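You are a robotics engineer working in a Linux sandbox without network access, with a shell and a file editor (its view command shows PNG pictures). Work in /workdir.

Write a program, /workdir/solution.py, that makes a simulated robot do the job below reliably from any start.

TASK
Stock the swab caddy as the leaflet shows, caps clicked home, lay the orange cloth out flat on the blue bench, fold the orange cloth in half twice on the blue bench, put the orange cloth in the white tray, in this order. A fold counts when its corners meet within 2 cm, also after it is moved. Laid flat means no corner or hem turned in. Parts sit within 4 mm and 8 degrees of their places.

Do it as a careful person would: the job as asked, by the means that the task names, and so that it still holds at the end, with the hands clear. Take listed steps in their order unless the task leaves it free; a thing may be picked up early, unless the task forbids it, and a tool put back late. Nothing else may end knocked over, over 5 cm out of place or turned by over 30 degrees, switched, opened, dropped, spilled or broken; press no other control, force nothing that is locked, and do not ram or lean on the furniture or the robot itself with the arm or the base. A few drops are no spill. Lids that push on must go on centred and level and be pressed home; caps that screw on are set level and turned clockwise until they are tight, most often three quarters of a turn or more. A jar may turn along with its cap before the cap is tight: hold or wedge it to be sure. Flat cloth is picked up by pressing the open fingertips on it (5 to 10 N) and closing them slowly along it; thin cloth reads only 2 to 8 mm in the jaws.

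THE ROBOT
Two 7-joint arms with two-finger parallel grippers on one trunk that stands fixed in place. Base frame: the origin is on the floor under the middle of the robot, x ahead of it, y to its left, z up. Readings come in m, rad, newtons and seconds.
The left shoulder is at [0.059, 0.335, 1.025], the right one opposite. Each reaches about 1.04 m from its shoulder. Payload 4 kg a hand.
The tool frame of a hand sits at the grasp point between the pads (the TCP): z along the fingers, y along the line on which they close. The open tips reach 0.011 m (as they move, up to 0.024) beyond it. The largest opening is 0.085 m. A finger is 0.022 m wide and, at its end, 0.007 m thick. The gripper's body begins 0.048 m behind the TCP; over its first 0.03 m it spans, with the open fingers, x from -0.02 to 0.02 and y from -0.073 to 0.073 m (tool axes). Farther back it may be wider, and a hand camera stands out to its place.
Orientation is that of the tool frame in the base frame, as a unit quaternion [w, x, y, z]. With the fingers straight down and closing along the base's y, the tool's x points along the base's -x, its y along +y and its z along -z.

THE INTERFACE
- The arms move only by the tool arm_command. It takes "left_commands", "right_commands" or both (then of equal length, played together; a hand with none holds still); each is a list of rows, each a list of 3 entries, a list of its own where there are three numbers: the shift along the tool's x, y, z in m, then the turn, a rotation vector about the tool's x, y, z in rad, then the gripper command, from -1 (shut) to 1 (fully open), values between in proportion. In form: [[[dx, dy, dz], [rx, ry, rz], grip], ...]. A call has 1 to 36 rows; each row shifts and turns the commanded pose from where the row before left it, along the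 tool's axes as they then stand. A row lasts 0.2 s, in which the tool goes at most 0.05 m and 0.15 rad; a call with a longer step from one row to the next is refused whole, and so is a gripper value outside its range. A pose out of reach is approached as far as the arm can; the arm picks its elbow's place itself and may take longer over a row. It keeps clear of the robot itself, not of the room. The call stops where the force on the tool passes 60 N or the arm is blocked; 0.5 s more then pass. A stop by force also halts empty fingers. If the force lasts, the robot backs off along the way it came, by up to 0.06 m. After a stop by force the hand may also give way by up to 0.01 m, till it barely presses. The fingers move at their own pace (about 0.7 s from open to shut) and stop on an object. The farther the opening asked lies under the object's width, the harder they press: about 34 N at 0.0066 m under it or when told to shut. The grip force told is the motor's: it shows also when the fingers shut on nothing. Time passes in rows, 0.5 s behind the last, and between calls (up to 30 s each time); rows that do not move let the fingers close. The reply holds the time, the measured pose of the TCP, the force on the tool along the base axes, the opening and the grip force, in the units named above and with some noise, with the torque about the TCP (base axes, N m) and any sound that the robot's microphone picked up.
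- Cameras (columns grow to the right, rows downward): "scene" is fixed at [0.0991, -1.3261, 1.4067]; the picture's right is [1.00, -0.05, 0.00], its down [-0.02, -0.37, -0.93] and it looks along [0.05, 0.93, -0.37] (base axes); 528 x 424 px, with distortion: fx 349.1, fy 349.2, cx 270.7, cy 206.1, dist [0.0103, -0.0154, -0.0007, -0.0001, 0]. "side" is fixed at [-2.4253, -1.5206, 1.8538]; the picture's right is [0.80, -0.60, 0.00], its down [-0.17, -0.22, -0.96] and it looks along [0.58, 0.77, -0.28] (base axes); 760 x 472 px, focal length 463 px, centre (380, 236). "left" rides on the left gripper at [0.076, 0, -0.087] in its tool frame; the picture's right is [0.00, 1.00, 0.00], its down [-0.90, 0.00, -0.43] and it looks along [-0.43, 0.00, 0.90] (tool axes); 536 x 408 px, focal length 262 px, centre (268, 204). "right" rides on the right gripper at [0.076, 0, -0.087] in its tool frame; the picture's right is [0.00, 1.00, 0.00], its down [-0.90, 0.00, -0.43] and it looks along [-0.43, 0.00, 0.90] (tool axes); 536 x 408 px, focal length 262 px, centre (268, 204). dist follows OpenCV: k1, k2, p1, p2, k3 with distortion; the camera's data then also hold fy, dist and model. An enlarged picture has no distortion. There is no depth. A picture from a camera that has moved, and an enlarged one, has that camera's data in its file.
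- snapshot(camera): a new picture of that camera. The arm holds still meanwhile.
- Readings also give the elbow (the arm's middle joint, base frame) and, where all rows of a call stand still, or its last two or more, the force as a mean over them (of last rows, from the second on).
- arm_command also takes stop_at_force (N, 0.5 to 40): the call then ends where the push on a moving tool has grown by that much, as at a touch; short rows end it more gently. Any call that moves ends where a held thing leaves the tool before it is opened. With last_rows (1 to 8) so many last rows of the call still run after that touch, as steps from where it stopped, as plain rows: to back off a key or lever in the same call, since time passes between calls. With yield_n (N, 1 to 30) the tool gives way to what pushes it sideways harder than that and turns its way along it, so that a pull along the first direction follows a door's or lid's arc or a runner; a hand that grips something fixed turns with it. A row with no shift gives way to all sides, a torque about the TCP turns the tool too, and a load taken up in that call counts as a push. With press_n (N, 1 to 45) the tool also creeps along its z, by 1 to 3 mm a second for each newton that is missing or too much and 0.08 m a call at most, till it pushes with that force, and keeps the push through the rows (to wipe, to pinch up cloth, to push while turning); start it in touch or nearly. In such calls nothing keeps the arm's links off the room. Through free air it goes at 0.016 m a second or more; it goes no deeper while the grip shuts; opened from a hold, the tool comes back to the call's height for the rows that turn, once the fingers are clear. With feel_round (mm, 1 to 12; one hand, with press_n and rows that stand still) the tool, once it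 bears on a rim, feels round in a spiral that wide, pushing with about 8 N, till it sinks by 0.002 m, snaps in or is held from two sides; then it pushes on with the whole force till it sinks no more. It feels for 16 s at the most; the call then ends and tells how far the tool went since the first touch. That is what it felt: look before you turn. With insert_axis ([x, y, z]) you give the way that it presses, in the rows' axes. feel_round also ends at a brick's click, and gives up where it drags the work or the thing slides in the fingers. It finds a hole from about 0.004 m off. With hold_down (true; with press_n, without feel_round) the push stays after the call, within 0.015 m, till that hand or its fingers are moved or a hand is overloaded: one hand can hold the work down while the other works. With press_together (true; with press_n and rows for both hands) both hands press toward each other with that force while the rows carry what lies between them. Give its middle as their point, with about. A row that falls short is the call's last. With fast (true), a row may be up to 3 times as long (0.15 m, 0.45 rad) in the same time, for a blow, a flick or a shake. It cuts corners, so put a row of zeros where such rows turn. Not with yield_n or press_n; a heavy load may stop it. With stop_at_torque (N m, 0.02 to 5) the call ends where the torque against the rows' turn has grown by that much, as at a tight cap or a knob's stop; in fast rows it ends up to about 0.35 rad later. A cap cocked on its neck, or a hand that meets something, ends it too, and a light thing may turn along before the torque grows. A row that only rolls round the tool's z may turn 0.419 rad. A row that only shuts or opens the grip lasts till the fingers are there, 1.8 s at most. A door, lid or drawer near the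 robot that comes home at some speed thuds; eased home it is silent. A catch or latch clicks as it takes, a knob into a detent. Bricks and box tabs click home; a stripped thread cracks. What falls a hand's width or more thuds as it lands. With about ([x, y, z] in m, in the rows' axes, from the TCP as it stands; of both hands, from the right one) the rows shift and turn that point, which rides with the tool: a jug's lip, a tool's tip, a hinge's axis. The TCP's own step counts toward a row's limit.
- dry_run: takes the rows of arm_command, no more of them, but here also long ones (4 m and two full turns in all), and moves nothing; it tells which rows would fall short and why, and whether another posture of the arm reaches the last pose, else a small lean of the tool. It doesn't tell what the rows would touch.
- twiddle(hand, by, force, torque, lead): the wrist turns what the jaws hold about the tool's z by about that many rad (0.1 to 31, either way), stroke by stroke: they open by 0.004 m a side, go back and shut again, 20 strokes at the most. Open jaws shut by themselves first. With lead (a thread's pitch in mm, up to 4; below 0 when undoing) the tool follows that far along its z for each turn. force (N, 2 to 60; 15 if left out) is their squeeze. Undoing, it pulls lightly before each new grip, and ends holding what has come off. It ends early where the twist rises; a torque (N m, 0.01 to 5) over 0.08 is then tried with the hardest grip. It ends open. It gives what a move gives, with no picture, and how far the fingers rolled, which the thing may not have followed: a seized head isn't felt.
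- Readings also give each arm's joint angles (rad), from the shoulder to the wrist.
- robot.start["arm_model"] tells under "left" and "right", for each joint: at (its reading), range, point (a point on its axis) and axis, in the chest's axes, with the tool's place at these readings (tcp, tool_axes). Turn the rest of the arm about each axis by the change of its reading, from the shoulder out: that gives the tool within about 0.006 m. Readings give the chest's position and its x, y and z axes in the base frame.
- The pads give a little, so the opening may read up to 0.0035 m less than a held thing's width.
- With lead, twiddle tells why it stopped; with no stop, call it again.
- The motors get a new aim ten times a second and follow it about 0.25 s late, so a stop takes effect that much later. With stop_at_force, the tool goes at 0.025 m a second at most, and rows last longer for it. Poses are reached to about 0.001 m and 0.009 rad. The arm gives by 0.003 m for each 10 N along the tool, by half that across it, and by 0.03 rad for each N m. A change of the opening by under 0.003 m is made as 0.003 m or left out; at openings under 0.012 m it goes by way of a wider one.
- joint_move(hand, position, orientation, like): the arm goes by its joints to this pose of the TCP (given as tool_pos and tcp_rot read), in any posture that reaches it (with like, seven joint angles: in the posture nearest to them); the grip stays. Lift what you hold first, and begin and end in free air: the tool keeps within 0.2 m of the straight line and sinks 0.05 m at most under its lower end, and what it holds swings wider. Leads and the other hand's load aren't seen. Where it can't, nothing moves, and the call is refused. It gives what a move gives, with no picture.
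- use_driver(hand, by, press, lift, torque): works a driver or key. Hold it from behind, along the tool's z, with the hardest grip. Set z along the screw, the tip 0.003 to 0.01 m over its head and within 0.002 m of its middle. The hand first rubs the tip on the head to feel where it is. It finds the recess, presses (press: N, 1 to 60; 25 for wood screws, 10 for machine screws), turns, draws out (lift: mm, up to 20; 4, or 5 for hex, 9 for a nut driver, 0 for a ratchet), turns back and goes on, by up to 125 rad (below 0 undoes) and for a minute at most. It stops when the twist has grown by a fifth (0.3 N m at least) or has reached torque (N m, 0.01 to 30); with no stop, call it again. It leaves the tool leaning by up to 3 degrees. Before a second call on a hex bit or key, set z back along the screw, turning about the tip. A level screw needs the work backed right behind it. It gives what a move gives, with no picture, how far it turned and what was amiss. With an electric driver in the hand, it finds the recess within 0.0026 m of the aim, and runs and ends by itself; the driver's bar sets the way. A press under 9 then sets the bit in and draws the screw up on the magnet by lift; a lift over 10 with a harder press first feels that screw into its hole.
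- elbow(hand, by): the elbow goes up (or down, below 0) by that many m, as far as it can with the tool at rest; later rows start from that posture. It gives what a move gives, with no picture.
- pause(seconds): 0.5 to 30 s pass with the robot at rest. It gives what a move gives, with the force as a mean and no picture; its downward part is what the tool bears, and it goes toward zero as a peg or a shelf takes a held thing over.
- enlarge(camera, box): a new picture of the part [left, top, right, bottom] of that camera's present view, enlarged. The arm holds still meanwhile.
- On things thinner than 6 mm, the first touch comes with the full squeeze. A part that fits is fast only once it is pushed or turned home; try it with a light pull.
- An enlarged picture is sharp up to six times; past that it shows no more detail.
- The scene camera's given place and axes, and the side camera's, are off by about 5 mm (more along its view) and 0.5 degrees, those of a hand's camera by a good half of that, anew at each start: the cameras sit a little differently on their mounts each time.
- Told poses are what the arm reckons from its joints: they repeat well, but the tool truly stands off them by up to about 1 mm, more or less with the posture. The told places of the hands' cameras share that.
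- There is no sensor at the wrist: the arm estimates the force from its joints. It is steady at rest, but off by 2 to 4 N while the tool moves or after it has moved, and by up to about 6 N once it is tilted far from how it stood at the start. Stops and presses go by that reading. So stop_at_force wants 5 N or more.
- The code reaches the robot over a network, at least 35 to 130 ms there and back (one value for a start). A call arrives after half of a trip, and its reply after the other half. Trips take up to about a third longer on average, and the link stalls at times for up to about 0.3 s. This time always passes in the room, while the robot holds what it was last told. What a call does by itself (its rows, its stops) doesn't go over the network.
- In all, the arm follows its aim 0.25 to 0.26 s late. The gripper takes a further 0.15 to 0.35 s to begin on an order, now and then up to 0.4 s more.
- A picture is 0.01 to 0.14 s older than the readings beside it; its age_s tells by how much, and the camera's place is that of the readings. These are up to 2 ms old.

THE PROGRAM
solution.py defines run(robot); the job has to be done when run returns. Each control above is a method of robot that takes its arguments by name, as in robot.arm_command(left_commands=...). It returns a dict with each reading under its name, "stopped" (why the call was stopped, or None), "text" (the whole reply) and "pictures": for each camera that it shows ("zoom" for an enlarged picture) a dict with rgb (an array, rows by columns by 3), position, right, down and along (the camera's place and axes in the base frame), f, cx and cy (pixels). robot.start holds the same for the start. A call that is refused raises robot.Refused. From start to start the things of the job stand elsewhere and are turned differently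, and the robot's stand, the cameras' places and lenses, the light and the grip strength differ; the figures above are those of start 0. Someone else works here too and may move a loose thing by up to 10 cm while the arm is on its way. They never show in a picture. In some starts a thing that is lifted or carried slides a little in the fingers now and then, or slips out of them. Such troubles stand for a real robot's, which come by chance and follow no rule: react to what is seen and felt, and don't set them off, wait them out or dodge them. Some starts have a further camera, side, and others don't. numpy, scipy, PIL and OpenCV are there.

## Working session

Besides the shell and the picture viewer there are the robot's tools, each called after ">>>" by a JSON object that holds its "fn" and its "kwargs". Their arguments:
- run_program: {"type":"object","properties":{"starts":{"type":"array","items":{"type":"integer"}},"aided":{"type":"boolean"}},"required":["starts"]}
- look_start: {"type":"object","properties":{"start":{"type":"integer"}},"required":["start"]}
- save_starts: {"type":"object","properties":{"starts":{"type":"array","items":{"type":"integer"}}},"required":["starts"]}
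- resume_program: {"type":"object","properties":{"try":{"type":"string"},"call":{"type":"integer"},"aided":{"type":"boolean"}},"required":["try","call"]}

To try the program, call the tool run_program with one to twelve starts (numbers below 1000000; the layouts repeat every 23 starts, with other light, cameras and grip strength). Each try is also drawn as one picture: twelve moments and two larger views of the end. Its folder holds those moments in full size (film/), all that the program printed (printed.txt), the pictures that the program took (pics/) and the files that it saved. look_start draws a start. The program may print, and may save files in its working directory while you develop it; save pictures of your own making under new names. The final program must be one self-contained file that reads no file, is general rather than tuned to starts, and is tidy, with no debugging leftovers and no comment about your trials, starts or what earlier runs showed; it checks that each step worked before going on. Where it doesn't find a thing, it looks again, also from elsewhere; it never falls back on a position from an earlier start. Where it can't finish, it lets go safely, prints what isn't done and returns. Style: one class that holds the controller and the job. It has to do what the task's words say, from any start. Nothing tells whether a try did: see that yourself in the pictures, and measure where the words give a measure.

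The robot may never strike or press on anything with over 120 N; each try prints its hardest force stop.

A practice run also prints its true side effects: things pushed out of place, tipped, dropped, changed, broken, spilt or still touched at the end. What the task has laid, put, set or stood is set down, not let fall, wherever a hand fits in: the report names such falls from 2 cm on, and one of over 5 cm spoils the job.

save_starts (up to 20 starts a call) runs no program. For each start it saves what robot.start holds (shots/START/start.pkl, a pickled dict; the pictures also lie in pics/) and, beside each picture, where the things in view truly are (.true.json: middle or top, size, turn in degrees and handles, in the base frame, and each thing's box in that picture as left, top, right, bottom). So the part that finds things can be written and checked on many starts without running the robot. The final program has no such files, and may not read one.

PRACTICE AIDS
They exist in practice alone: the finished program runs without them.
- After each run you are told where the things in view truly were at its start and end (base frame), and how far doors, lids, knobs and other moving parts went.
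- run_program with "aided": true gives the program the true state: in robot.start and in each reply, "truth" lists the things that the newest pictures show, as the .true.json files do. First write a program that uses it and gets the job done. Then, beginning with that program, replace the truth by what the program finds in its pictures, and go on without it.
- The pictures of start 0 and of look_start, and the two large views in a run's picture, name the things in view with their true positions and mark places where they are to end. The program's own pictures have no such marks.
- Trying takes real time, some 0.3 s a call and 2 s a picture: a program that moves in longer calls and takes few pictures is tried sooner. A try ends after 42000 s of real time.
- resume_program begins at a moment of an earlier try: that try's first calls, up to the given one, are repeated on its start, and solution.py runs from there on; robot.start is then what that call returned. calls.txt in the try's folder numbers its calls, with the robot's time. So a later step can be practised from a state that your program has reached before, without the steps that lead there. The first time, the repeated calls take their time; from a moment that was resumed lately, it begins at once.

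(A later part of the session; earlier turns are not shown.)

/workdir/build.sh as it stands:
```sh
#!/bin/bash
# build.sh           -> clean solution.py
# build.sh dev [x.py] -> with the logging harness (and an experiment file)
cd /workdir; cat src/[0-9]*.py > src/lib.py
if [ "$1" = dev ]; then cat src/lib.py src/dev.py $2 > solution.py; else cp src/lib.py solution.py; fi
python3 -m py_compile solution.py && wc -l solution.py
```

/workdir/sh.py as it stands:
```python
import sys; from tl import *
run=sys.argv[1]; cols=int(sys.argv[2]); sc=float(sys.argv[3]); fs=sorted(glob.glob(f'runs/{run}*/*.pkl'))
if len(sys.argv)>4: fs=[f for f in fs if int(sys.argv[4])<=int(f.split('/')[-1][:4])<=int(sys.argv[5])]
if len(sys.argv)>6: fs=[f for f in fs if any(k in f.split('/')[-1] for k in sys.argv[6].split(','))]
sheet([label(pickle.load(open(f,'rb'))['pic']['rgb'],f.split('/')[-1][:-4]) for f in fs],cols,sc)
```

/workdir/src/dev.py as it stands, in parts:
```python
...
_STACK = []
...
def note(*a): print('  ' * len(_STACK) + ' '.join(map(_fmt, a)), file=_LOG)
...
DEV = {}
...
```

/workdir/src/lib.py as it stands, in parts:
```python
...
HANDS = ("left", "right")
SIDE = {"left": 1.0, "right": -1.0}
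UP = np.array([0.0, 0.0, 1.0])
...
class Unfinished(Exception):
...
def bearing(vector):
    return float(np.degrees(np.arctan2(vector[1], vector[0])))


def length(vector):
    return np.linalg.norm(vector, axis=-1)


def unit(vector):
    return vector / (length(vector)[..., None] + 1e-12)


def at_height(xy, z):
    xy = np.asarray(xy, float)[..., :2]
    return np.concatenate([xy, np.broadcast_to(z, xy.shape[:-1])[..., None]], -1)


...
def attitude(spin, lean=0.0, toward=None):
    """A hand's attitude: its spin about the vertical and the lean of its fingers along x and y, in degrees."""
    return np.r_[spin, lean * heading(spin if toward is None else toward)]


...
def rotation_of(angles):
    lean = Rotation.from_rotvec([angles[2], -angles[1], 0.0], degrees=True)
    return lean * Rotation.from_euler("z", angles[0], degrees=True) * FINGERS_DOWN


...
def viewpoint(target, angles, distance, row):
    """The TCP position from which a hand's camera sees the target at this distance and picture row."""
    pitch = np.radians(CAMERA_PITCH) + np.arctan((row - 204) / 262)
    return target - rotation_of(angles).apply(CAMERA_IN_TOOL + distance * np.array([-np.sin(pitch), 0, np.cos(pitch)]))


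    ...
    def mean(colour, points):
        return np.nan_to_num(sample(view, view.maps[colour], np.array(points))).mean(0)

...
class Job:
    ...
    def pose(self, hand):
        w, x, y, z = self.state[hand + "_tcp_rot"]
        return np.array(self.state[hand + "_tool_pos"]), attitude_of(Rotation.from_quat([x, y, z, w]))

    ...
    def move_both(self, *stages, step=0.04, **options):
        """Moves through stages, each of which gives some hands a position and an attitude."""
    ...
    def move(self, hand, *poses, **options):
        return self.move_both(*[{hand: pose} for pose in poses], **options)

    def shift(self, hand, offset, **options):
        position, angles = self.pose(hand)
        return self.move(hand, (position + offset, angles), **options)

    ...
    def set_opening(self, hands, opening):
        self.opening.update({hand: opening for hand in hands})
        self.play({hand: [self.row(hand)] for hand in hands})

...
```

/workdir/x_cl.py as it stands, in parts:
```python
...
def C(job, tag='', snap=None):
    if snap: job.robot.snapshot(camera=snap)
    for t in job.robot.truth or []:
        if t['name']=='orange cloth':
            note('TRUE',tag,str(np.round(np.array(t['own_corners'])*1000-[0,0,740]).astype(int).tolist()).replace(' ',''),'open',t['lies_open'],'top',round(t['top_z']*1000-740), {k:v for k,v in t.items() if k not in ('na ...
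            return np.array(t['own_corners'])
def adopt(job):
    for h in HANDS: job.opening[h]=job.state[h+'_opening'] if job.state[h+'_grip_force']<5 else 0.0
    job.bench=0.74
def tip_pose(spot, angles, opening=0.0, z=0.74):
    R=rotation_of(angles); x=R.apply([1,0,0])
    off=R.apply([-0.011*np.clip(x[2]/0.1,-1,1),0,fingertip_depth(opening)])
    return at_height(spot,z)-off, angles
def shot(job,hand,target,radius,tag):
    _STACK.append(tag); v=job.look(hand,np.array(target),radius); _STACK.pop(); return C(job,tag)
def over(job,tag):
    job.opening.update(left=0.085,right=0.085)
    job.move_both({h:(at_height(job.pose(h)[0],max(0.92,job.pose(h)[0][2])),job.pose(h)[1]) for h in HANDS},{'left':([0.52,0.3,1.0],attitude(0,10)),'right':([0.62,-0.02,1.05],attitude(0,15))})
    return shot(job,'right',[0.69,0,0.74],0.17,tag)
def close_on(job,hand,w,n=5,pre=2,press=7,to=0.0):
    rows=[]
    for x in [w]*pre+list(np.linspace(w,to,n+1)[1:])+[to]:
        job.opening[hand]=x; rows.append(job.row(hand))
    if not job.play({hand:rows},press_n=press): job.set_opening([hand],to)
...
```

View /workdir/v/m.png

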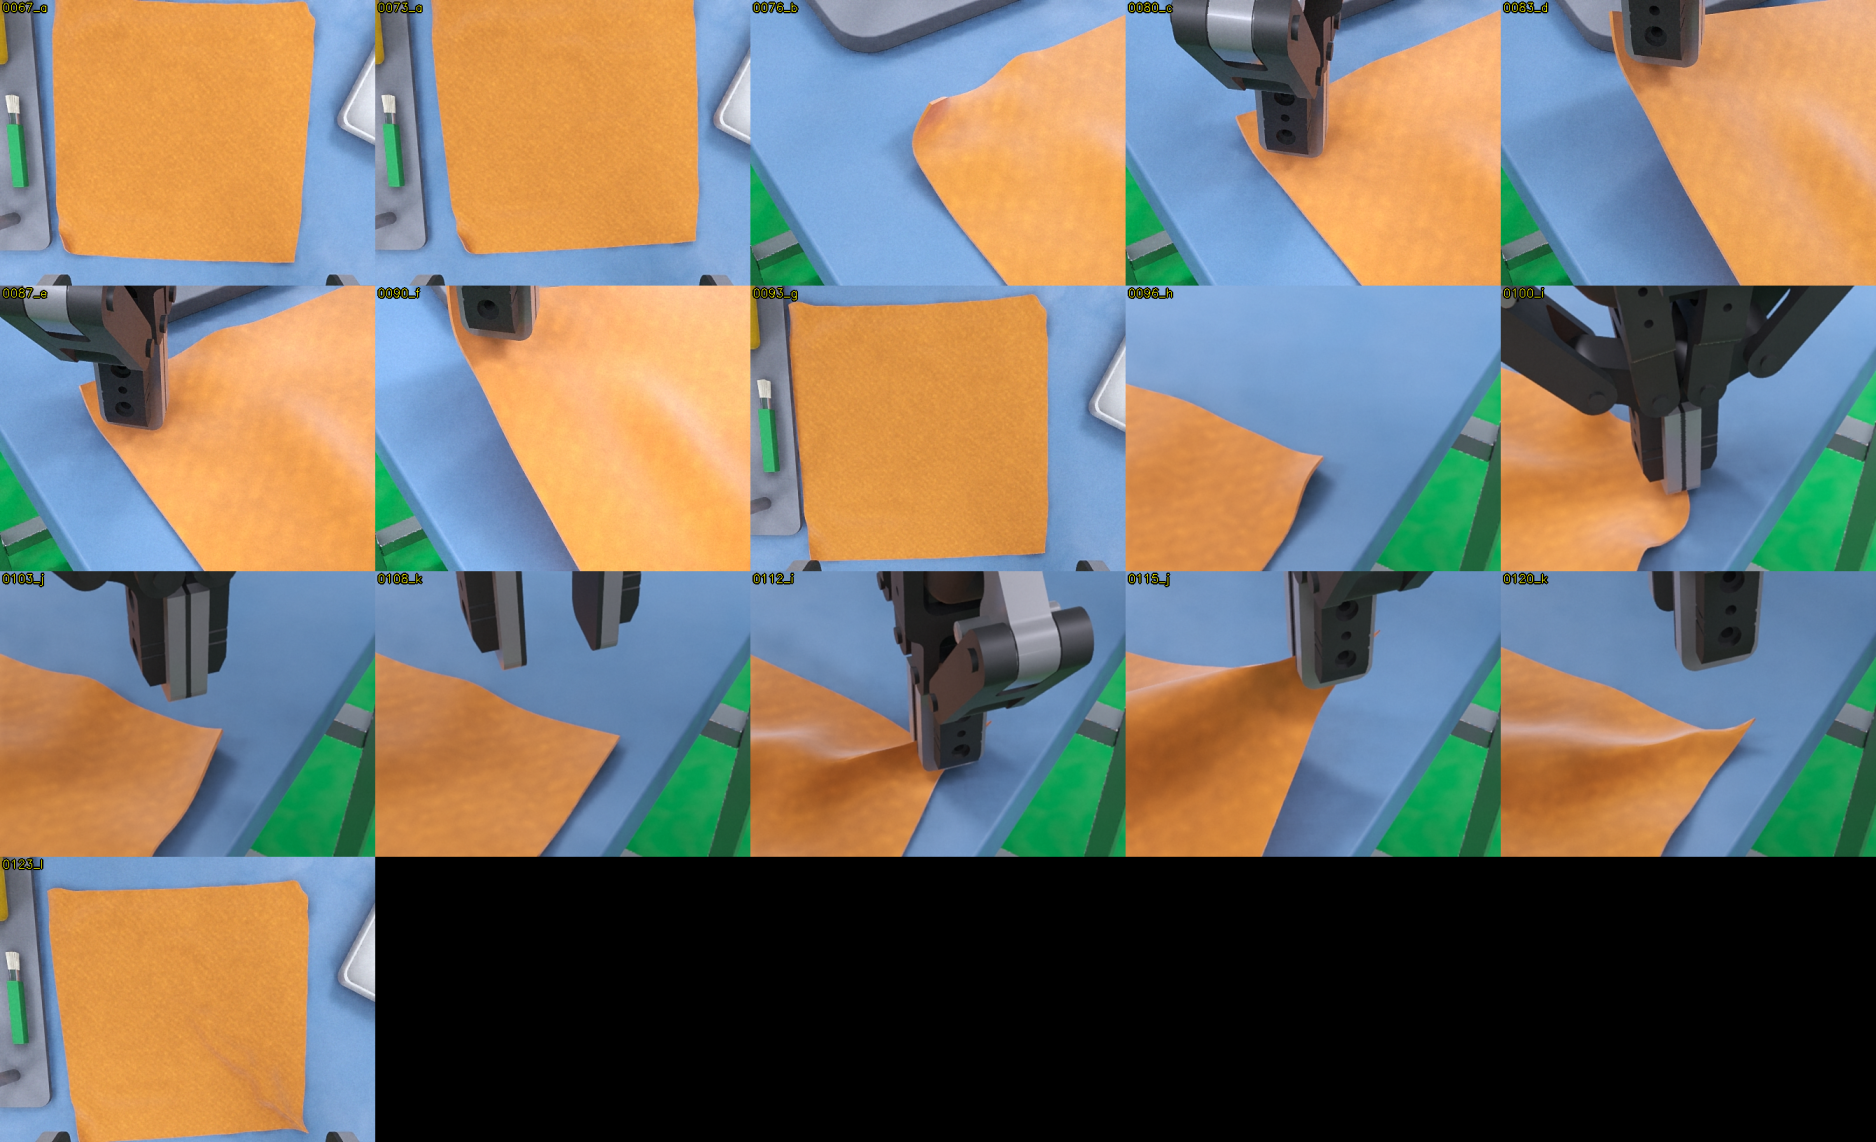

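```bash
cd /workdir; cat >> x_cl.py <<'E'
def pinch_at(job,hand,q,an,w,**k):
    job.opening[hand]=w
    job.move(hand,tip_pose(q,an,w,0.80),tip_pose(q,an,w,0.743)); close_on(job,hand,w,**k)
    return job.state[hand+'_opening']>0.001
def pairs(c,P):
    note('PAIRS',*['%.0f/%.0f'%(1000*length((c[i]-c[j])[:2]),1000*length(c[i]-c[j])) for i,j in P])
def sides(job,c,tag,ks):
    job.move_both({h:(at_height(job.pose(h)[0],max(0.92,job.pose(h)[0][2])),job.pose(h)[1]) for h in HANDS},{'left':([0.52,0.33,1.0],attitude(0,10)),'right':([0.52,-0.33,1.0],attitude(0,10))})
    for k in ks:
        h='right' if c[k][1]<0 else 'left'; a=attitude(-50*SIDE[h],50); tg=at_height(c[k],0.75)
        job.move(h,(viewpoint(tg,a,0.27,130),a)); shot(job,h,tg,0.06,tag); job.move(h,([0.52,0.33*SIDE[h],1.0],attitude(0,10)))
E
cat > x1.py <<'E'
def fold_far(job,mode):
    c=over(job,'a'); K={'left':(2,3),'right':(1,0)}; A0={}; A1={}; S={}; G={}
    job.move_both({h:([0.72,0.15*SIDE[h],0.88],attitude(0,20)) for h in HANDS})
    for h in ('right','left'):
        s=SIDE[h]; c=C(job,'pre',h) if h=='left' else c; k,t=K[h]; d=unit((c.mean(0)-c[k])[:2]); hem=unit((c[3-k]-c[k])[:2]); side=unit((c[t]-c[k])[:2])
        if mode=='A': q=c[k,:2]+0.016*d; w=0.026; A0[h]=attitude(45*s,20); A1[h]=attitude(-45*s,40)
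        if mode=='B': q=c[k,:2]+0.008*hem+0.010*side; w=0.03; A0[h]=attitude(0,20); A1[h]=attitude(0,45)
        if mode=='D': q=c[k,:2]+0.010*d; w=0.036; A0[h]=attitude(-45*s,25); A1[h]=attitude(-135*s,50,-45*s)
        pinch_at(job,h,q,A0[h],w); S[h]=q; C(job,'pinched',h)
        job.shift(h,[0,-0.015*s,0.01])
        shot(job,h,at_height(q,0.75),0.04,'p')
    c=C(job,'lifted','scene'); stages=[]
    mid=(c[0]+c[3])[:2]/2; across=unit((c[3]-c[0])[:2]); fwd=np.array([across[1],-across[0]]); half=0.128
    for t in np.linspace(0.1,1,10):
        r=0.14+0.128*np.cos(np.pi*t); z=0.747+0.10*np.sin(np.pi*t)
        stages.append({h:tip_pose(mid+r*fwd+SIDE[h]*half*across,A0[h]+(A1[h]-A0[h])*t,0.0,z) for h in HANDS})
    job.move_both(*stages[:5],step=0.02); _STACK.append('m'); job.robot.enlarge(camera='scene',box=[350,170,470,290]); _STACK.pop(); C(job,'mid')
    job.move_both(*stages[5:],step=0.02); _STACK.append('m'); job.robot.enlarge(camera='scene',box=[350,170,470,290]); _STACK.pop(); C(job,'down')
    job.set_opening(HANDS,0.02)
    job.move_both({h:(job.pose(h)[0]-0.04*rotation_of(job.pose(h)[1]).apply(UP),job.pose(h)[1]) for h in HANDS},step=0.02)
    c=over(job,'z'); pairs(c,[(1,0),(2,3)]); sides(job,c,'s',[0,3])
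def main(job):
    adopt(job); fold_far(job,MODE)
DEV.update(main=main,first=64)
E
echo "MODE='B'" > x2.py; ./build.sh dev "x_cl.py x1.py x2.py"
cat > r.sh <<'E'
#!/bin/bash
# r.sh run cols scale [from to keys]
grep -E "TRUE|DEV|PAIRS|press_n|STOP|Error|NOTE|line " runs/$1*/log.txt | sed -E 's/^ +//; s/  +/ /g' | cut -c1-${W:-130}; python3 sh.py "$@"
E
chmod +x r.sh
```

```text
1037 solution.py
```

>>> {"fn": "resume_program", "kwargs": {"try": "011_start0", "call": 64, "aided": true}}

```text
start 0: the program ran to its end; ended at 207 s after 36 calls; force stops 0; side effects: none; picture: runs/027_start0/film.png
truly, at the start (base frame, m): alcohol spray middle [0.685, 0.375, 0.799], turned -90.0 degrees; swab tube middle [0.6, 0.375, 0.785], turned -90.0 degrees; swab tube middle [0.6, 0.325, 0.785], turned -90.0 degrees; inspection torch middle [0.685, 0.25, 0.79], turned -90.0 degrees; die brush middle [0.689, 0.19, 0.754], turned -90.0 degrees; test strip vial middle [0.733, 0.33, 0.776], turned -90.0 degrees; spray cap middle [0.685, 0.312, 0.762], turned -90.0 degrees; test swab middle [0.599, 0.258, 0.786], turned -90.0 degrees; test swab middle [0.602, 0.204, 0.786], turned -90.0 degrees; orange cloth middle [0.745, -0.081, 0.76], its own corners [[0.823, -0.037, 0.741], [0.801, -0.12, 0.741], [0.777, -0.109, 0.786], [0.709, 0.019, 0.741]], 24% lying open; blue bench top [0.81, 0.05, 0.74], turned -90.0 degrees; white tray top [0.756, -0.316, 0.744], turned -116.0 degrees; caddy board middle [0.71, 0.29, 0.769], turned -90.0 degrees; swab caddy middle [0.81, 0.29, 0.765], turned -90.0 degrees
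truly, at the end (base frame, m): alcohol spray middle [0.685, 0.375, 0.799], turned -90.0 degrees; swab tube middle [0.6, 0.375, 0.785], turned -90.0 degrees; swab tube middle [0.6, 0.325, 0.785], turned -90.0 degrees; inspection torch middle [0.685, 0.25, 0.79], turned -90.0 degrees; die brush middle [0.689, 0.19, 0.754], turned -90.0 degrees; test strip vial middle [0.733, 0.33, 0.776], turned -90.0 degrees; spray cap middle [0.685, 0.312, 0.762], turned -90.0 degrees; test swab middle [0.602, 0.204, 0.786], turned -90.0 degrees; orange cloth middle [0.611, 0.006, 0.744], its own corners [[0.545, -0.125, 0.741], [0.581, -0.112, 0.746], [0.602, 0.133, 0.745], [0.594, 0.154, 0.754]], 44% lying open; blue bench top [0.81, 0.05, 0.74], turned -90.0 degrees; white tray top [0.756, -0.316, 0.744], turned -116.0 degrees; caddy board middle [0.71, 0.29, 0.769], turned -90.0 degrees; cloth tray middle [0.756, -0.316, 0.752], turned -116.0 degrees; swab caddy middle [0.81, 0.29, 0.765], turned -90.0 degrees
truly, parts that move: pink mailer back wall turns from 90 (shut) to 0 (open) degrees: -0 at the start, -0 to -0 on the way, -0 at the end; pink mailer lid turns from 90 (shut) to 0 (open) degrees: -0 at the start, -0 to -0 on the way, -0 at the end; pink mailer left outer wall turns from 90 (shut) to 0 (open) degrees: -0 at the start, -0 to -0 on the way, -0 at the end
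```

```bash
cd /workdir; ./r.sh 027 4 0.7 0 999 _p,_m,_z,_s
```

```text
TRUE a [[544,-133,7],[826,-137,1],[846,139,3],[566,143,19]] open 0.97 top 19 
#70 t159.6 r [0.8237, -0.1272, 0.7671] F[-0.3, -0.2, 7.6] op 0.0023 press_n=7 
TRUE pinched [[549,-138,7],[835,-127,4],[854,132,3],[573,138,19]] open 0.97 top 19 
TRUE p [[551,-140,6],[833,-113,7],[854,132,3],[573,138,19]] open 0.95 top 21 
TRUE pre [[551,-140,6],[833,-113,7],[854,132,3],[573,138,19]] open 0.95 top 21 
#77 t168.1 l [0.8505, 0.1234, 0.7673] F[0.1, 1.3, 8.1] op 0.0020 press_n=7 
TRUE pinched [[554,-129,7],[833,-113,7],[851,124,1],[586,148,19]] open 0.94 top 21 
TRUE p [[554,-129,6],[833,-113,7],[850,108,3],[588,148,19]] open 0.93 top 22 
TRUE lifted [[554,-129,6],[833,-113,7],[850,108,3],[588,148,19]] open 0.93 top 22 
TRUE mid [[546,-125,7],[706,-131,115],[727,115,109],[603,146,19]] open 0.53 top 128 
TRUE down [[545,-124,1],[579,-116,16],[600,133,8],[594,155,13]] open 0.43 top 29 
#87 t182.3 l [0.5888, 0.131, 0.7738] F[2.2, 1.7, 0.0] op 0.0200 r [0.5589, -0.1143, 0.7742] F[1.2, -0.8, 0.2] op 0.0204 STOP stopp
TRUE z [[545,-125,1],[581,-112,6],[602,133,5],[594,154,14]] open 0.44 top 23 
PAIRS 38/39 22/24
TRUE s [[545,-125,1],[581,-112,6],[602,133,5],[594,154,14]] open 0.44 top 23 
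TRUE s [[545,-125,1],[581,-112,6],[602,133,5],[594,154,14]] open 0.44 top 23 
```

View /workdir/v/m.png

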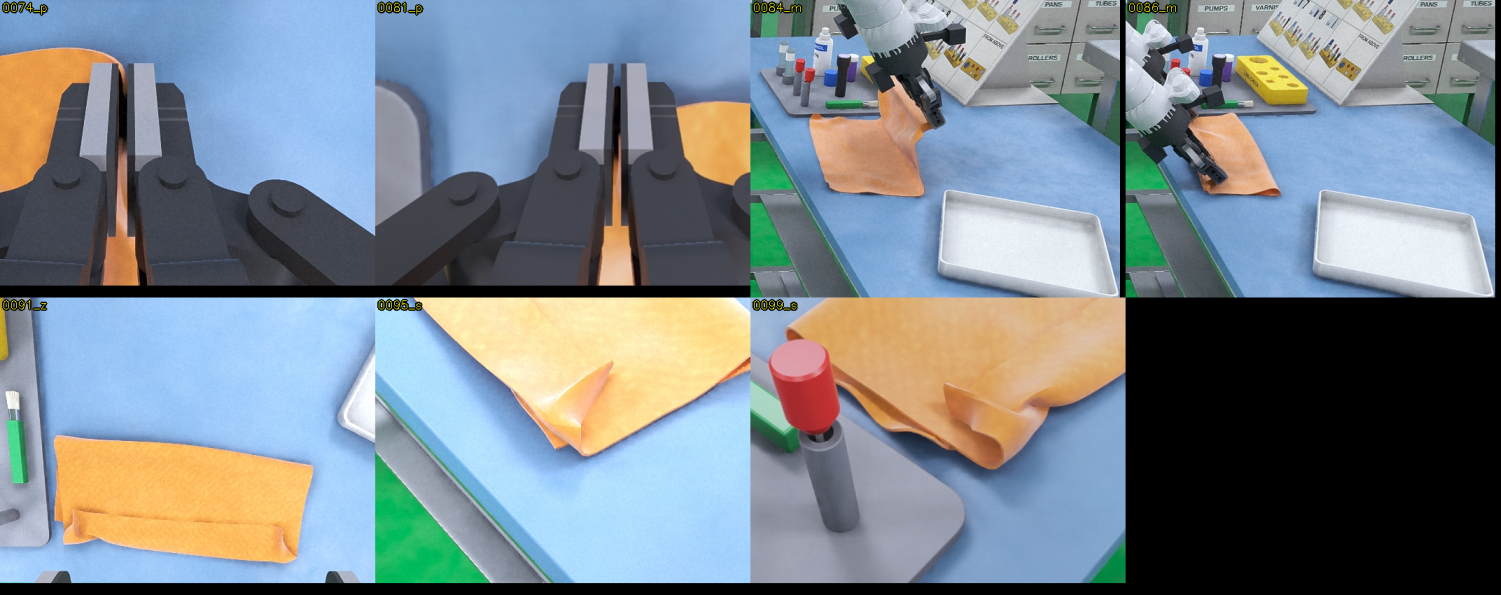

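```bash
cd /workdir; echo "MODE='D'" > x2.py; ./build.sh dev "x_cl.py x1.py x2.py"
```

```text
1037 solution.py
```

>>> {"fn": "resume_program", "kwargs": {"try": "011_start0", "call": 64, "aided": true}}

```text
start 0: the program ran to its end; ended at 207 s after 36 calls; force stops 0; side effects: none; picture: runs/028_start0/film.png
truly, at the start (base frame, m): alcohol spray middle [0.685, 0.375, 0.799], turned -90.0 degrees; swab tube middle [0.6, 0.375, 0.785], turned -90.0 degrees; swab tube middle [0.6, 0.325, 0.785], turned -90.0 degrees; inspection torch middle [0.685, 0.25, 0.79], turned -90.0 degrees; die brush middle [0.689, 0.19, 0.754], turned -90.0 degrees; test strip vial middle [0.733, 0.33, 0.776], turned -90.0 degrees; spray cap middle [0.685, 0.312, 0.762], turned -90.0 degrees; test swab middle [0.599, 0.258, 0.786], turned -90.0 degrees; test swab middle [0.602, 0.204, 0.786], turned -90.0 degrees; orange cloth middle [0.745, -0.081, 0.76], its own corners [[0.823, -0.037, 0.741], [0.801, -0.12, 0.741], [0.777, -0.109, 0.786], [0.709, 0.019, 0.741]], 24% lying open; blue bench top [0.81, 0.05, 0.74], turned -90.0 degrees; white tray top [0.756, -0.316, 0.744], turned -116.0 degrees; caddy board middle [0.71, 0.29, 0.769], turned -90.0 degrees; swab caddy middle [0.81, 0.29, 0.765], turned -90.0 degrees
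truly, at the end (base frame, m): alcohol spray middle [0.685, 0.375, 0.799], turned -90.0 degrees; swab tube middle [0.6, 0.375, 0.785], turned -90.0 degrees; swab tube middle [0.6, 0.325, 0.785], turned -90.0 degrees; inspection torch middle [0.685, 0.25, 0.79], turned -90.0 degrees; die brush middle [0.689, 0.19, 0.754], turned -90.0 degrees; test strip vial middle [0.733, 0.33, 0.776], turned -90.0 degrees; spray cap middle [0.685, 0.312, 0.762], turned -90.0 degrees; test swab middle [0.602, 0.204, 0.786], turned -90.0 degrees; orange cloth middle [0.643, -0.005, 0.743], its own corners [[0.571, -0.146, 0.741], [0.563, -0.127, 0.754], [0.577, 0.138, 0.754], [0.601, 0.147, 0.751]], 53% lying open; blue bench top [0.81, 0.05, 0.74], turned -90.0 degrees; white tray top [0.756, -0.316, 0.744], turned -116.0 degrees; caddy board middle [0.71, 0.29, 0.769], turned -90.0 degrees; cloth tray middle [0.756, -0.316, 0.752], turned -116.0 degrees; swab caddy middle [0.81, 0.29, 0.765], turned -90.0 degrees
truly, parts that move: pink mailer back wall turns from 90 (shut) to 0 (open) degrees: -0 at the start, -0 to -0 on the way, -0 at the end; pink mailer lid turns from 90 (shut) to 0 (open) degrees: -0 at the start, -0 to -0 on the way, -0 at the end; pink mailer left outer wall turns from 90 (shut) to 0 (open) degrees: -0 at the start, -0 to -0 on the way, -0 at the end; pink mailer left inner wall turns from 90 (shut) to 0 (open) degrees: 0 at the start, 0 to 0 on the way, 0 at the end
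```

```bash
cd /workdir; ./r.sh 028 4 0.7 0 999 _p,_m,_z,_s; cp v/m.png v/m1.png; echo "MODE='A'" > x2.py; ./build.sh dev "x_cl.py x1.py x2.py"
```

```text
TRUE a [[544,-133,7],[826,-137,1],[846,139,3],[566,143,19]] open 0.97 top 19 
#70 t160.2 r [0.8219, -0.1249, 0.7663] F[-2.0, -1.6, 6.4] op 0.0029 press_n=7 
TRUE pinched [[559,-146,7],[822,-126,1],[853,136,3],[574,131,19]] open 0.97 top 19 
TRUE p [[561,-147,7],[822,-112,6],[853,135,3],[574,131,19]] open 0.95 top 20 
TRUE pre [[561,-147,7],[822,-112,6],[853,135,3],[574,131,19]] open 0.95 top 20 
#77 t169.3 l [0.8501, 0.1241, 0.7673] F[0.2, 1.2, 7.1] op 0.0016 press_n=7 
TRUE pinched [[568,-132,7],[822,-112,6],[849,125,2],[590,144,19]] open 0.94 top 20 
TRUE p [[567,-132,7],[822,-112,6],[848,110,4],[592,145,19]] open 0.92 top 20 
TRUE lifted [[567,-132,7],[822,-112,6],[848,110,4],[592,145,19]] open 0.92 top 20 
TRUE mid [[565,-144,7],[706,-133,109],[729,123,108],[612,129,19]] open 0.55 top 129 
TRUE down [[574,-146,1],[588,-126,9],[611,137,10],[605,141,2]] open 0.49 top 18 
TRUE z [[571,-146,1],[563,-127,14],[577,138,14],[601,147,11]] open 0.53 top 16 
PAIRS 21/24 26/26
TRUE s [[571,-146,1],[563,-127,14],[577,138,14],[601,147,11]] open 0.53 top 16 
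TRUE s [[571,-146,1],[563,-127,14],[577,138,14],[601,147,11]] open 0.53 top 16 
1037 solution.py
```

>>> {"fn": "resume_program", "kwargs": {"try": "011_start0", "call": 64, "aided": true}}

```text
start 0: the program ran to its end; ended at 205 s after 36 calls; force stops 0; side effects: none; picture: runs/029_start0/film.png
truly, at the start (base frame, m): alcohol spray middle [0.685, 0.375, 0.799], turned -90.0 degrees; swab tube middle [0.6, 0.375, 0.785], turned -90.0 degrees; swab tube middle [0.6, 0.325, 0.785], turned -90.0 degrees; inspection torch middle [0.685, 0.25, 0.79], turned -90.0 degrees; die brush middle [0.689, 0.19, 0.754], turned -90.0 degrees; test strip vial middle [0.733, 0.33, 0.776], turned -90.0 degrees; spray cap middle [0.685, 0.312, 0.762], turned -90.0 degrees; test swab middle [0.599, 0.258, 0.786], turned -90.0 degrees; test swab middle [0.602, 0.204, 0.786], turned -90.0 degrees; orange cloth middle [0.745, -0.081, 0.76], its own corners [[0.823, -0.037, 0.741], [0.801, -0.12, 0.741], [0.777, -0.109, 0.786], [0.709, 0.019, 0.741]], 24% lying open; blue bench top [0.81, 0.05, 0.74], turned -90.0 degrees; white tray top [0.756, -0.316, 0.744], turned -116.0 degrees; caddy board middle [0.71, 0.29, 0.769], turned -90.0 degrees; swab caddy middle [0.81, 0.29, 0.765], turned -90.0 degrees
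truly, at the end (base frame, m): alcohol spray middle [0.685, 0.375, 0.799], turned -90.0 degrees; swab tube middle [0.6, 0.375, 0.785], turned -90.0 degrees; swab tube middle [0.6, 0.325, 0.785], turned -90.0 degrees; inspection torch middle [0.685, 0.25, 0.79], turned -90.0 degrees; die brush middle [0.689, 0.19, 0.754], turned -90.0 degrees; test strip vial middle [0.733, 0.33, 0.776], turned -90.0 degrees; spray cap middle [0.685, 0.312, 0.762], turned -90.0 degrees; test swab middle [0.602, 0.204, 0.786], turned -90.0 degrees; orange cloth middle [0.694, 0.005, 0.742], its own corners [[0.544, -0.133, 0.747], [0.826, -0.137, 0.741], [0.846, 0.139, 0.743], [0.566, 0.143, 0.759]], 97% lying open; blue bench top [0.81, 0.05, 0.74], turned -90.0 degrees; white tray top [0.756, -0.316, 0.744], turned -116.0 degrees; caddy board middle [0.71, 0.29, 0.769], turned -90.0 degrees; cloth tray middle [0.756, -0.316, 0.752], turned -116.0 degrees; swab caddy middle [0.81, 0.29, 0.765], turned -90.0 degrees
truly, parts that move: pink mailer back wall turns from 90 (shut) to 0 (open) degrees: -0 at the start, -0 to -0 on the way, -0 at the end; pink mailer left outer wall turns from 90 (shut) to 0 (open) degrees: -0 at the start, -0 to -0 on the way, -0 at the end; pink mailer left inner wall turns from 90 (shut) to 0 (open) degrees: 0 at the start, 0 to 0 on the way, 0 at the end
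```

```bash
cd /workdir; ./r.sh 029 4 0.7 0 999 _p,_m,_z,_s; python3 -c "
import cv2,numpy as np
cv2.imwrite('v/m.png',np.vstack([cv2.imread('v/m1.png'),cv2.imread('v/m.png')]))"
```

```text
TRUE a [[544,-133,7],[826,-137,1],[846,139,3],[566,143,19]] open 0.97 top 19 
#70 t159.7 r [0.817, -0.1329, 0.809] F[0.1, 0.3, 1.6] op 0.0000 press_n=7 
TRUE pinched [[544,-133,7],[826,-137,1],[846,139,3],[566,143,19]] open 0.97 top 19 
TRUE p [[544,-133,7],[826,-137,1],[846,139,3],[566,143,19]] open 0.97 top 19 
TRUE pre [[544,-133,7],[826,-137,1],[846,139,3],[566,143,19]] open 0.97 top 19 
#77 t169.1 l [0.8288, 0.1399, 0.796] F[0.2, 1.3, 1.3] op 0.0000 press_n=7 
TRUE pinched [[544,-133,7],[826,-137,1],[846,139,3],[566,143,19]] open 0.97 top 19 
TRUE p [[544,-133,7],[826,-137,1],[846,139,3],[566,143,19]] open 0.97 top 19 
TRUE lifted [[544,-133,7],[826,-137,1],[846,139,3],[566,143,19]] open 0.97 top 19 
TRUE mid [[544,-133,7],[826,-137,1],[846,139,3],[566,143,19]] open 0.97 top 19 
TRUE down [[544,-133,7],[826,-137,1],[846,139,3],[566,143,19]] open 0.97 top 19 
TRUE z [[544,-133,7],[826,-137,1],[846,139,3],[566,143,19]] open 0.97 top 19 
PAIRS 282/282 280/280
TRUE s [[544,-133,7],[826,-137,1],[846,139,3],[566,143,19]] open 0.97 top 19 
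TRUE s [[544,-133,7],[826,-137,1],[846,139,3],[566,143,19]] open 0.97 top 19 
```

View /workdir/v/m.png

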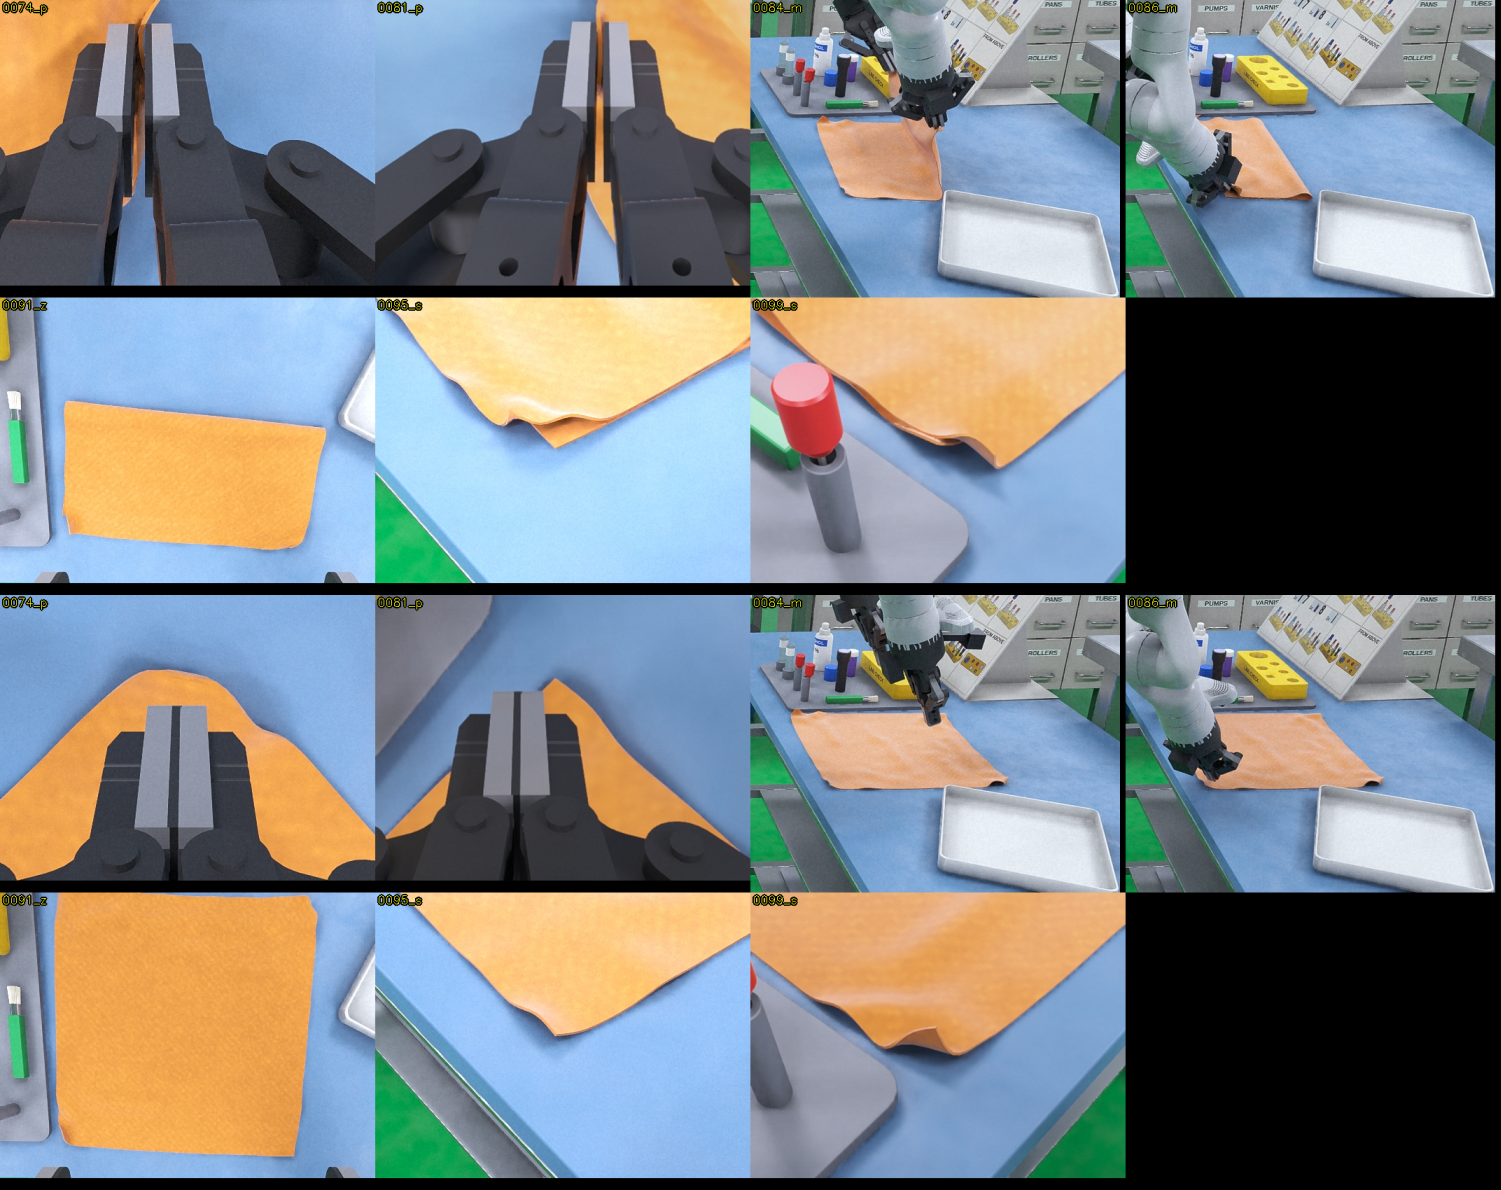

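```bash
cd /workdir; tail -1 runs/028_start0/calls.txt; cat >> x_cl.py <<'E'
def scene(job,tag,box=(350,170,470,290)):
    _STACK.append(tag); job.robot.enlarge(camera='scene',box=list(box)); _STACK.pop(); return C(job,tag)
def spread(c):
    D=c[:,None]-c[None]; note('PAIRS spread %.0f/%.0f'%(1000*length(D[...,:2]).max(),1000*length(D).max()))
E
cat > x1.py <<'E'
def main(job):
    adopt(job); c=over(job,'a')
    job.move('right',([0.55,-0.35,1.0],attitude(0,10)))
    L=(c[2]+c[3])[:2]/2; Rr=(c[0]+c[1])[:2]/2; across=unit(Rr-L); fwd=np.array([-across[1],across[0]]); sp=bearing(fwd)
    h='left'; q=L+0.06*fwd+0.010*across; a0=attitude(sp,0)
    pinch_at(job,h,q,a0,0.036); shot(job,h,at_height(q,0.75),0.08,'p')
    job.shift(h,[0,-0.01,0.03]); c=scene(job,'m'); Rr=(c[0]+c[1])[:2]/2
    g=Rr+0.06*fwd-0.025*across; a1=attitude(sp,45,sp+90); st=[]
    for t in np.linspace(0.2,1,9):
        st.append(tip_pose(q+(g-q)*(1-np.cos(np.pi*t))/2,a0+(a1-a0)*t,0.0,0.749+0.09*np.sin(np.pi*t)))
    job.move(h,*st[:4],step=0.02); scene(job,'m'); job.move(h,*st[4:7],step=0.02); scene(job,'m'); shot(job,h,at_height(g,0.75),0.2,'p'); job.move(h,*st[7:],step=0.02); scene(job,'m')
    job.set_opening([h],0.02)
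    job.shift(h,-0.04*rotation_of(job.pose(h)[1]).apply(UP),step=0.02)
    c=over(job,'z'); spread(c); sides(job,c,'s',[0])
DEV.update(main=main,first=100)
E
./build.sh dev "x_cl.py x1.py"
```

```text
100 206.5 s arm_command
1031 solution.py
```

>>> {"fn": "resume_program", "kwargs": {"try": "028_start0", "call": 100, "aided": true}}

```text
start 0: the program ran to its end; ended at 240 s after 28 calls; force stops 0; side effects: none; picture: runs/030_start0/film.png
truly, at the start (base frame, m): alcohol spray middle [0.685, 0.375, 0.799], turned -90.0 degrees; swab tube middle [0.6, 0.375, 0.785], turned -90.0 degrees; swab tube middle [0.6, 0.325, 0.785], turned -90.0 degrees; inspection torch middle [0.685, 0.25, 0.79], turned -90.0 degrees; die brush middle [0.689, 0.19, 0.754], turned -90.0 degrees; test strip vial middle [0.733, 0.33, 0.776], turned -90.0 degrees; spray cap middle [0.685, 0.312, 0.762], turned -90.0 degrees; test swab middle [0.599, 0.258, 0.786], turned -90.0 degrees; test swab middle [0.602, 0.204, 0.786], turned -90.0 degrees; orange cloth middle [0.745, -0.081, 0.76], its own corners [[0.823, -0.037, 0.741], [0.801, -0.12, 0.741], [0.777, -0.109, 0.786], [0.709, 0.019, 0.741]], 24% lying open; blue bench top [0.81, 0.05, 0.74], turned -90.0 degrees; white tray top [0.756, -0.316, 0.744], turned -116.0 degrees; caddy board middle [0.71, 0.29, 0.769], turned -90.0 degrees; swab caddy middle [0.81, 0.29, 0.765], turned -90.0 degrees
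truly, at the end (base frame, m): alcohol spray middle [0.685, 0.375, 0.799], turned -90.0 degrees; swab tube middle [0.6, 0.375, 0.785], turned -90.0 degrees; swab tube middle [0.6, 0.325, 0.785], turned -90.0 degrees; inspection torch middle [0.685, 0.25, 0.79], turned -90.0 degrees; die brush middle [0.689, 0.19, 0.754], turned -90.0 degrees; test strip vial middle [0.733, 0.33, 0.776], turned -90.0 degrees; spray cap middle [0.685, 0.312, 0.762], turned -90.0 degrees; test swab middle [0.6, 0.258, 0.786], turned -90.0 degrees; test swab middle [0.602, 0.204, 0.786], turned -90.0 degrees; orange cloth middle [0.639, -0.03, 0.747], its own corners [[0.574, -0.131, 0.741], [0.566, -0.112, 0.754], [0.575, 0.019, 0.757], [0.591, 0.019, 0.758]], 34% lying open; blue bench top [0.81, 0.05, 0.74], turned -90.0 degrees; white tray top [0.756, -0.316, 0.744], turned -116.0 degrees; caddy board middle [0.71, 0.29, 0.769], turned -90.0 degrees; cloth tray middle [0.756, -0.316, 0.752], turned -116.0 degrees; swab caddy middle [0.81, 0.29, 0.765], turned -90.0 degrees; pink mailer middle [0.785, 0.137, 0.501], turned -90.0 degrees
truly, parts that move: pink mailer back wall turns from 90 (shut) to 0 (open) degrees: -0 at the start, -0 to -0 on the way, -0 at the end; pink mailer left outer wall turns from 90 (shut) to 0 (open) degrees: -0 at the start, -0 to -0 on the way, -0 at the end
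```

```bash
cd /workdir; ./r.sh 030 4 0.7 0 999 _p,_m,_z,_s
```

```text
TRUE a [[571,-146,1],[563,-127,14],[577,138,14],[601,147,11]] open 0.53 top 16 
#106 t219.3 l [0.6494, 0.1287, 0.7659] F[-0.5, 0.4, 6.9] op 0.0040 press_n=7 
TRUE p [[574,-131,1],[566,-112,14],[584,149,28],[616,156,7]] open 0.49 top 28 
TRUE m [[574,-131,1],[566,-112,14],[581,139,50],[616,147,33]] open 0.48 top 51 
TRUE m [[574,-131,1],[566,-112,14],[566,6,104],[600,34,106]] open 0.31 top 129 
TRUE m [[574,-131,1],[566,-112,14],[565,1,104],[599,29,106]] open 0.31 top 129 
TRUE p [[574,-131,1],[566,-112,14],[565,1,104],[599,29,106]] open 0.31 top 129 
TRUE m [[574,-131,1],[566,-112,14],[564,-2,103],[598,28,104]] open 0.31 top 127 
TRUE z [[574,-131,1],[566,-112,14],[575,19,17],[591,19,18]] open 0.34 top 48 
PAIRS spread 151/152
TRUE s [[574,-131,1],[566,-112,14],[575,19,17],[591,19,18]] open 0.34 top 48 
```

View /workdir/v/m.png

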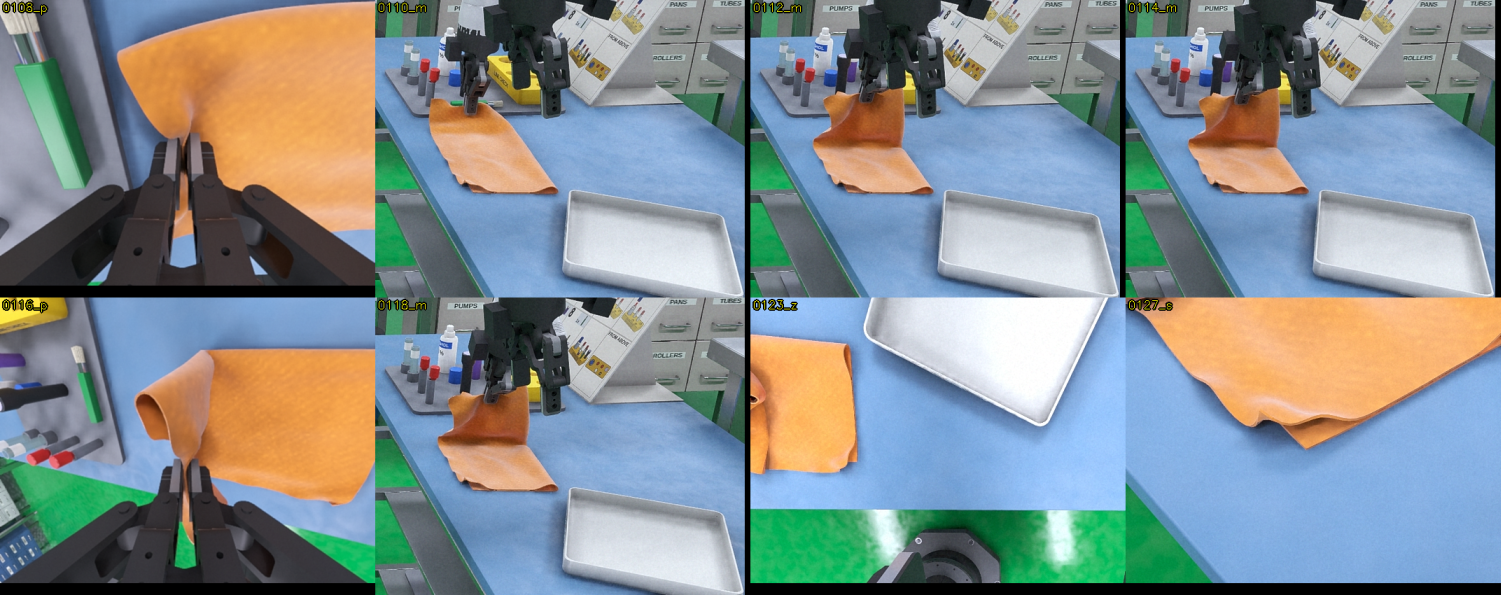

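```bash
cd /workdir; grep "#1[01]" runs/030_start0/log.txt | grep -v pic | cut -c1-160; python3 - <<'E'
import pickle
d=pickle.load(open('/workdir/runs/030_start0/0114_m.pkl','rb')); print(d['state']['text'][:900]); print(d['state'].keys())
E
```

```text
#101 t209.2 l [0.5197, 0.2999, 0.9992] F[0.0, 1.1, -0.3] op 0.0848 r [0.6199, -0.0196, 1.05] F[1.2, -1.0, 0.1] op 0.0852  
#104 t213.0 r [0.5496, -0.3509, 1.0002] F[-0.8, 1.2, 0.6] op 0.0852  
#105 t215.4 l [0.6486, 0.1288, 0.7648] F[-0.5, 1.6, 4.3] op 0.0356  
#106 t219.3 l [0.6494, 0.1287, 0.7659] F[-0.5, 0.4, 6.9] op 0.0040 press_n=7  
#109 t221.4 l [0.6484, 0.1196, 0.7917] F[0.2, 0.2, 0.8] op 0.0040  
#111 t224.0 l [0.6391, 0.0043, 0.8617] F[-0.8, 0.0, 0.5] op 0.0036  
#113 t225.0 l [0.6379, -0.0011, 0.8608] F[-0.9, 0.7, 0.5] op 0.0036  
#117 t227.3 l [0.6369, -0.0028, 0.8583] F[-1.5, 1.0, 1.2] op 0.0036  
#119 t228.7 l [0.6369, -0.0029, 0.8585] F[-1.5, 0.9, 1.4] op 0.0196  
time: 225.0
left_tool_pos: [0.6379, -0.0011, 0.8608]
left_tcp_rot: [-0.197, 0.98, -0.038, 0.009]
left_force: [-0.9, 0.7, 0.5]
left_ft_torque: [-0.26, -0.15, -0.1]
left_opening: 0.0036
left_grip_force: 33.7
left_joint angles: [0.663, 1.395, -0.396, 0.042, 0.744, 1.918, -0.517]
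left_elbow: [0.39, 0.08, 1.101]
left hand out of reach, approached as far as the arm can: row 1 (row 1: joint 4 at its end (1 is at the shoulder); short by 0.014 m and 0.035 rad)
right_tool_pos: [0.5503, -0.3504, 0.9999]
right_tcp_rot: [-0.002, 0.996, 0.001, 0.087]
right_force: [-0.6, -0.4, 0.2]
right_ft_torque: [-0.03, -0.05, -0.07]
right_opening: 0.0852
right_grip_force: 0.0
right_joint angles: [-0.49, 0.426, -0.639, 1.58, 0.3, 1.052, -0.209]
right_elbow: [0.2071, -0.416, 1.4101]
left joints allow a turn about the tool's z of: [3.491, -2.443]
chest position: [-0.0001, -0.0002, 1.0248]
chest axes: [[1.0, 0.0, 0.0],
dict_keys(['stopped', 'text', 'time', 'left_tool_pos', 'left_tcp_rot', 'left_force', 'left_ft_torque', 'left_opening', 'left_grip_force', 'left_joint angles', 'left_elbow', 'left hand out of reach, approached as far as the arm can', 'right_tool_pos', 'right_tcp_rot', 'right_force', 'right_ft_torque', 'right_opening', 'right_grip_force', 'right_joint angles', 'right_elbow', "left joints allow a turn about the tool's z of", 'chest position', 'chest axes', 'truth'])
```

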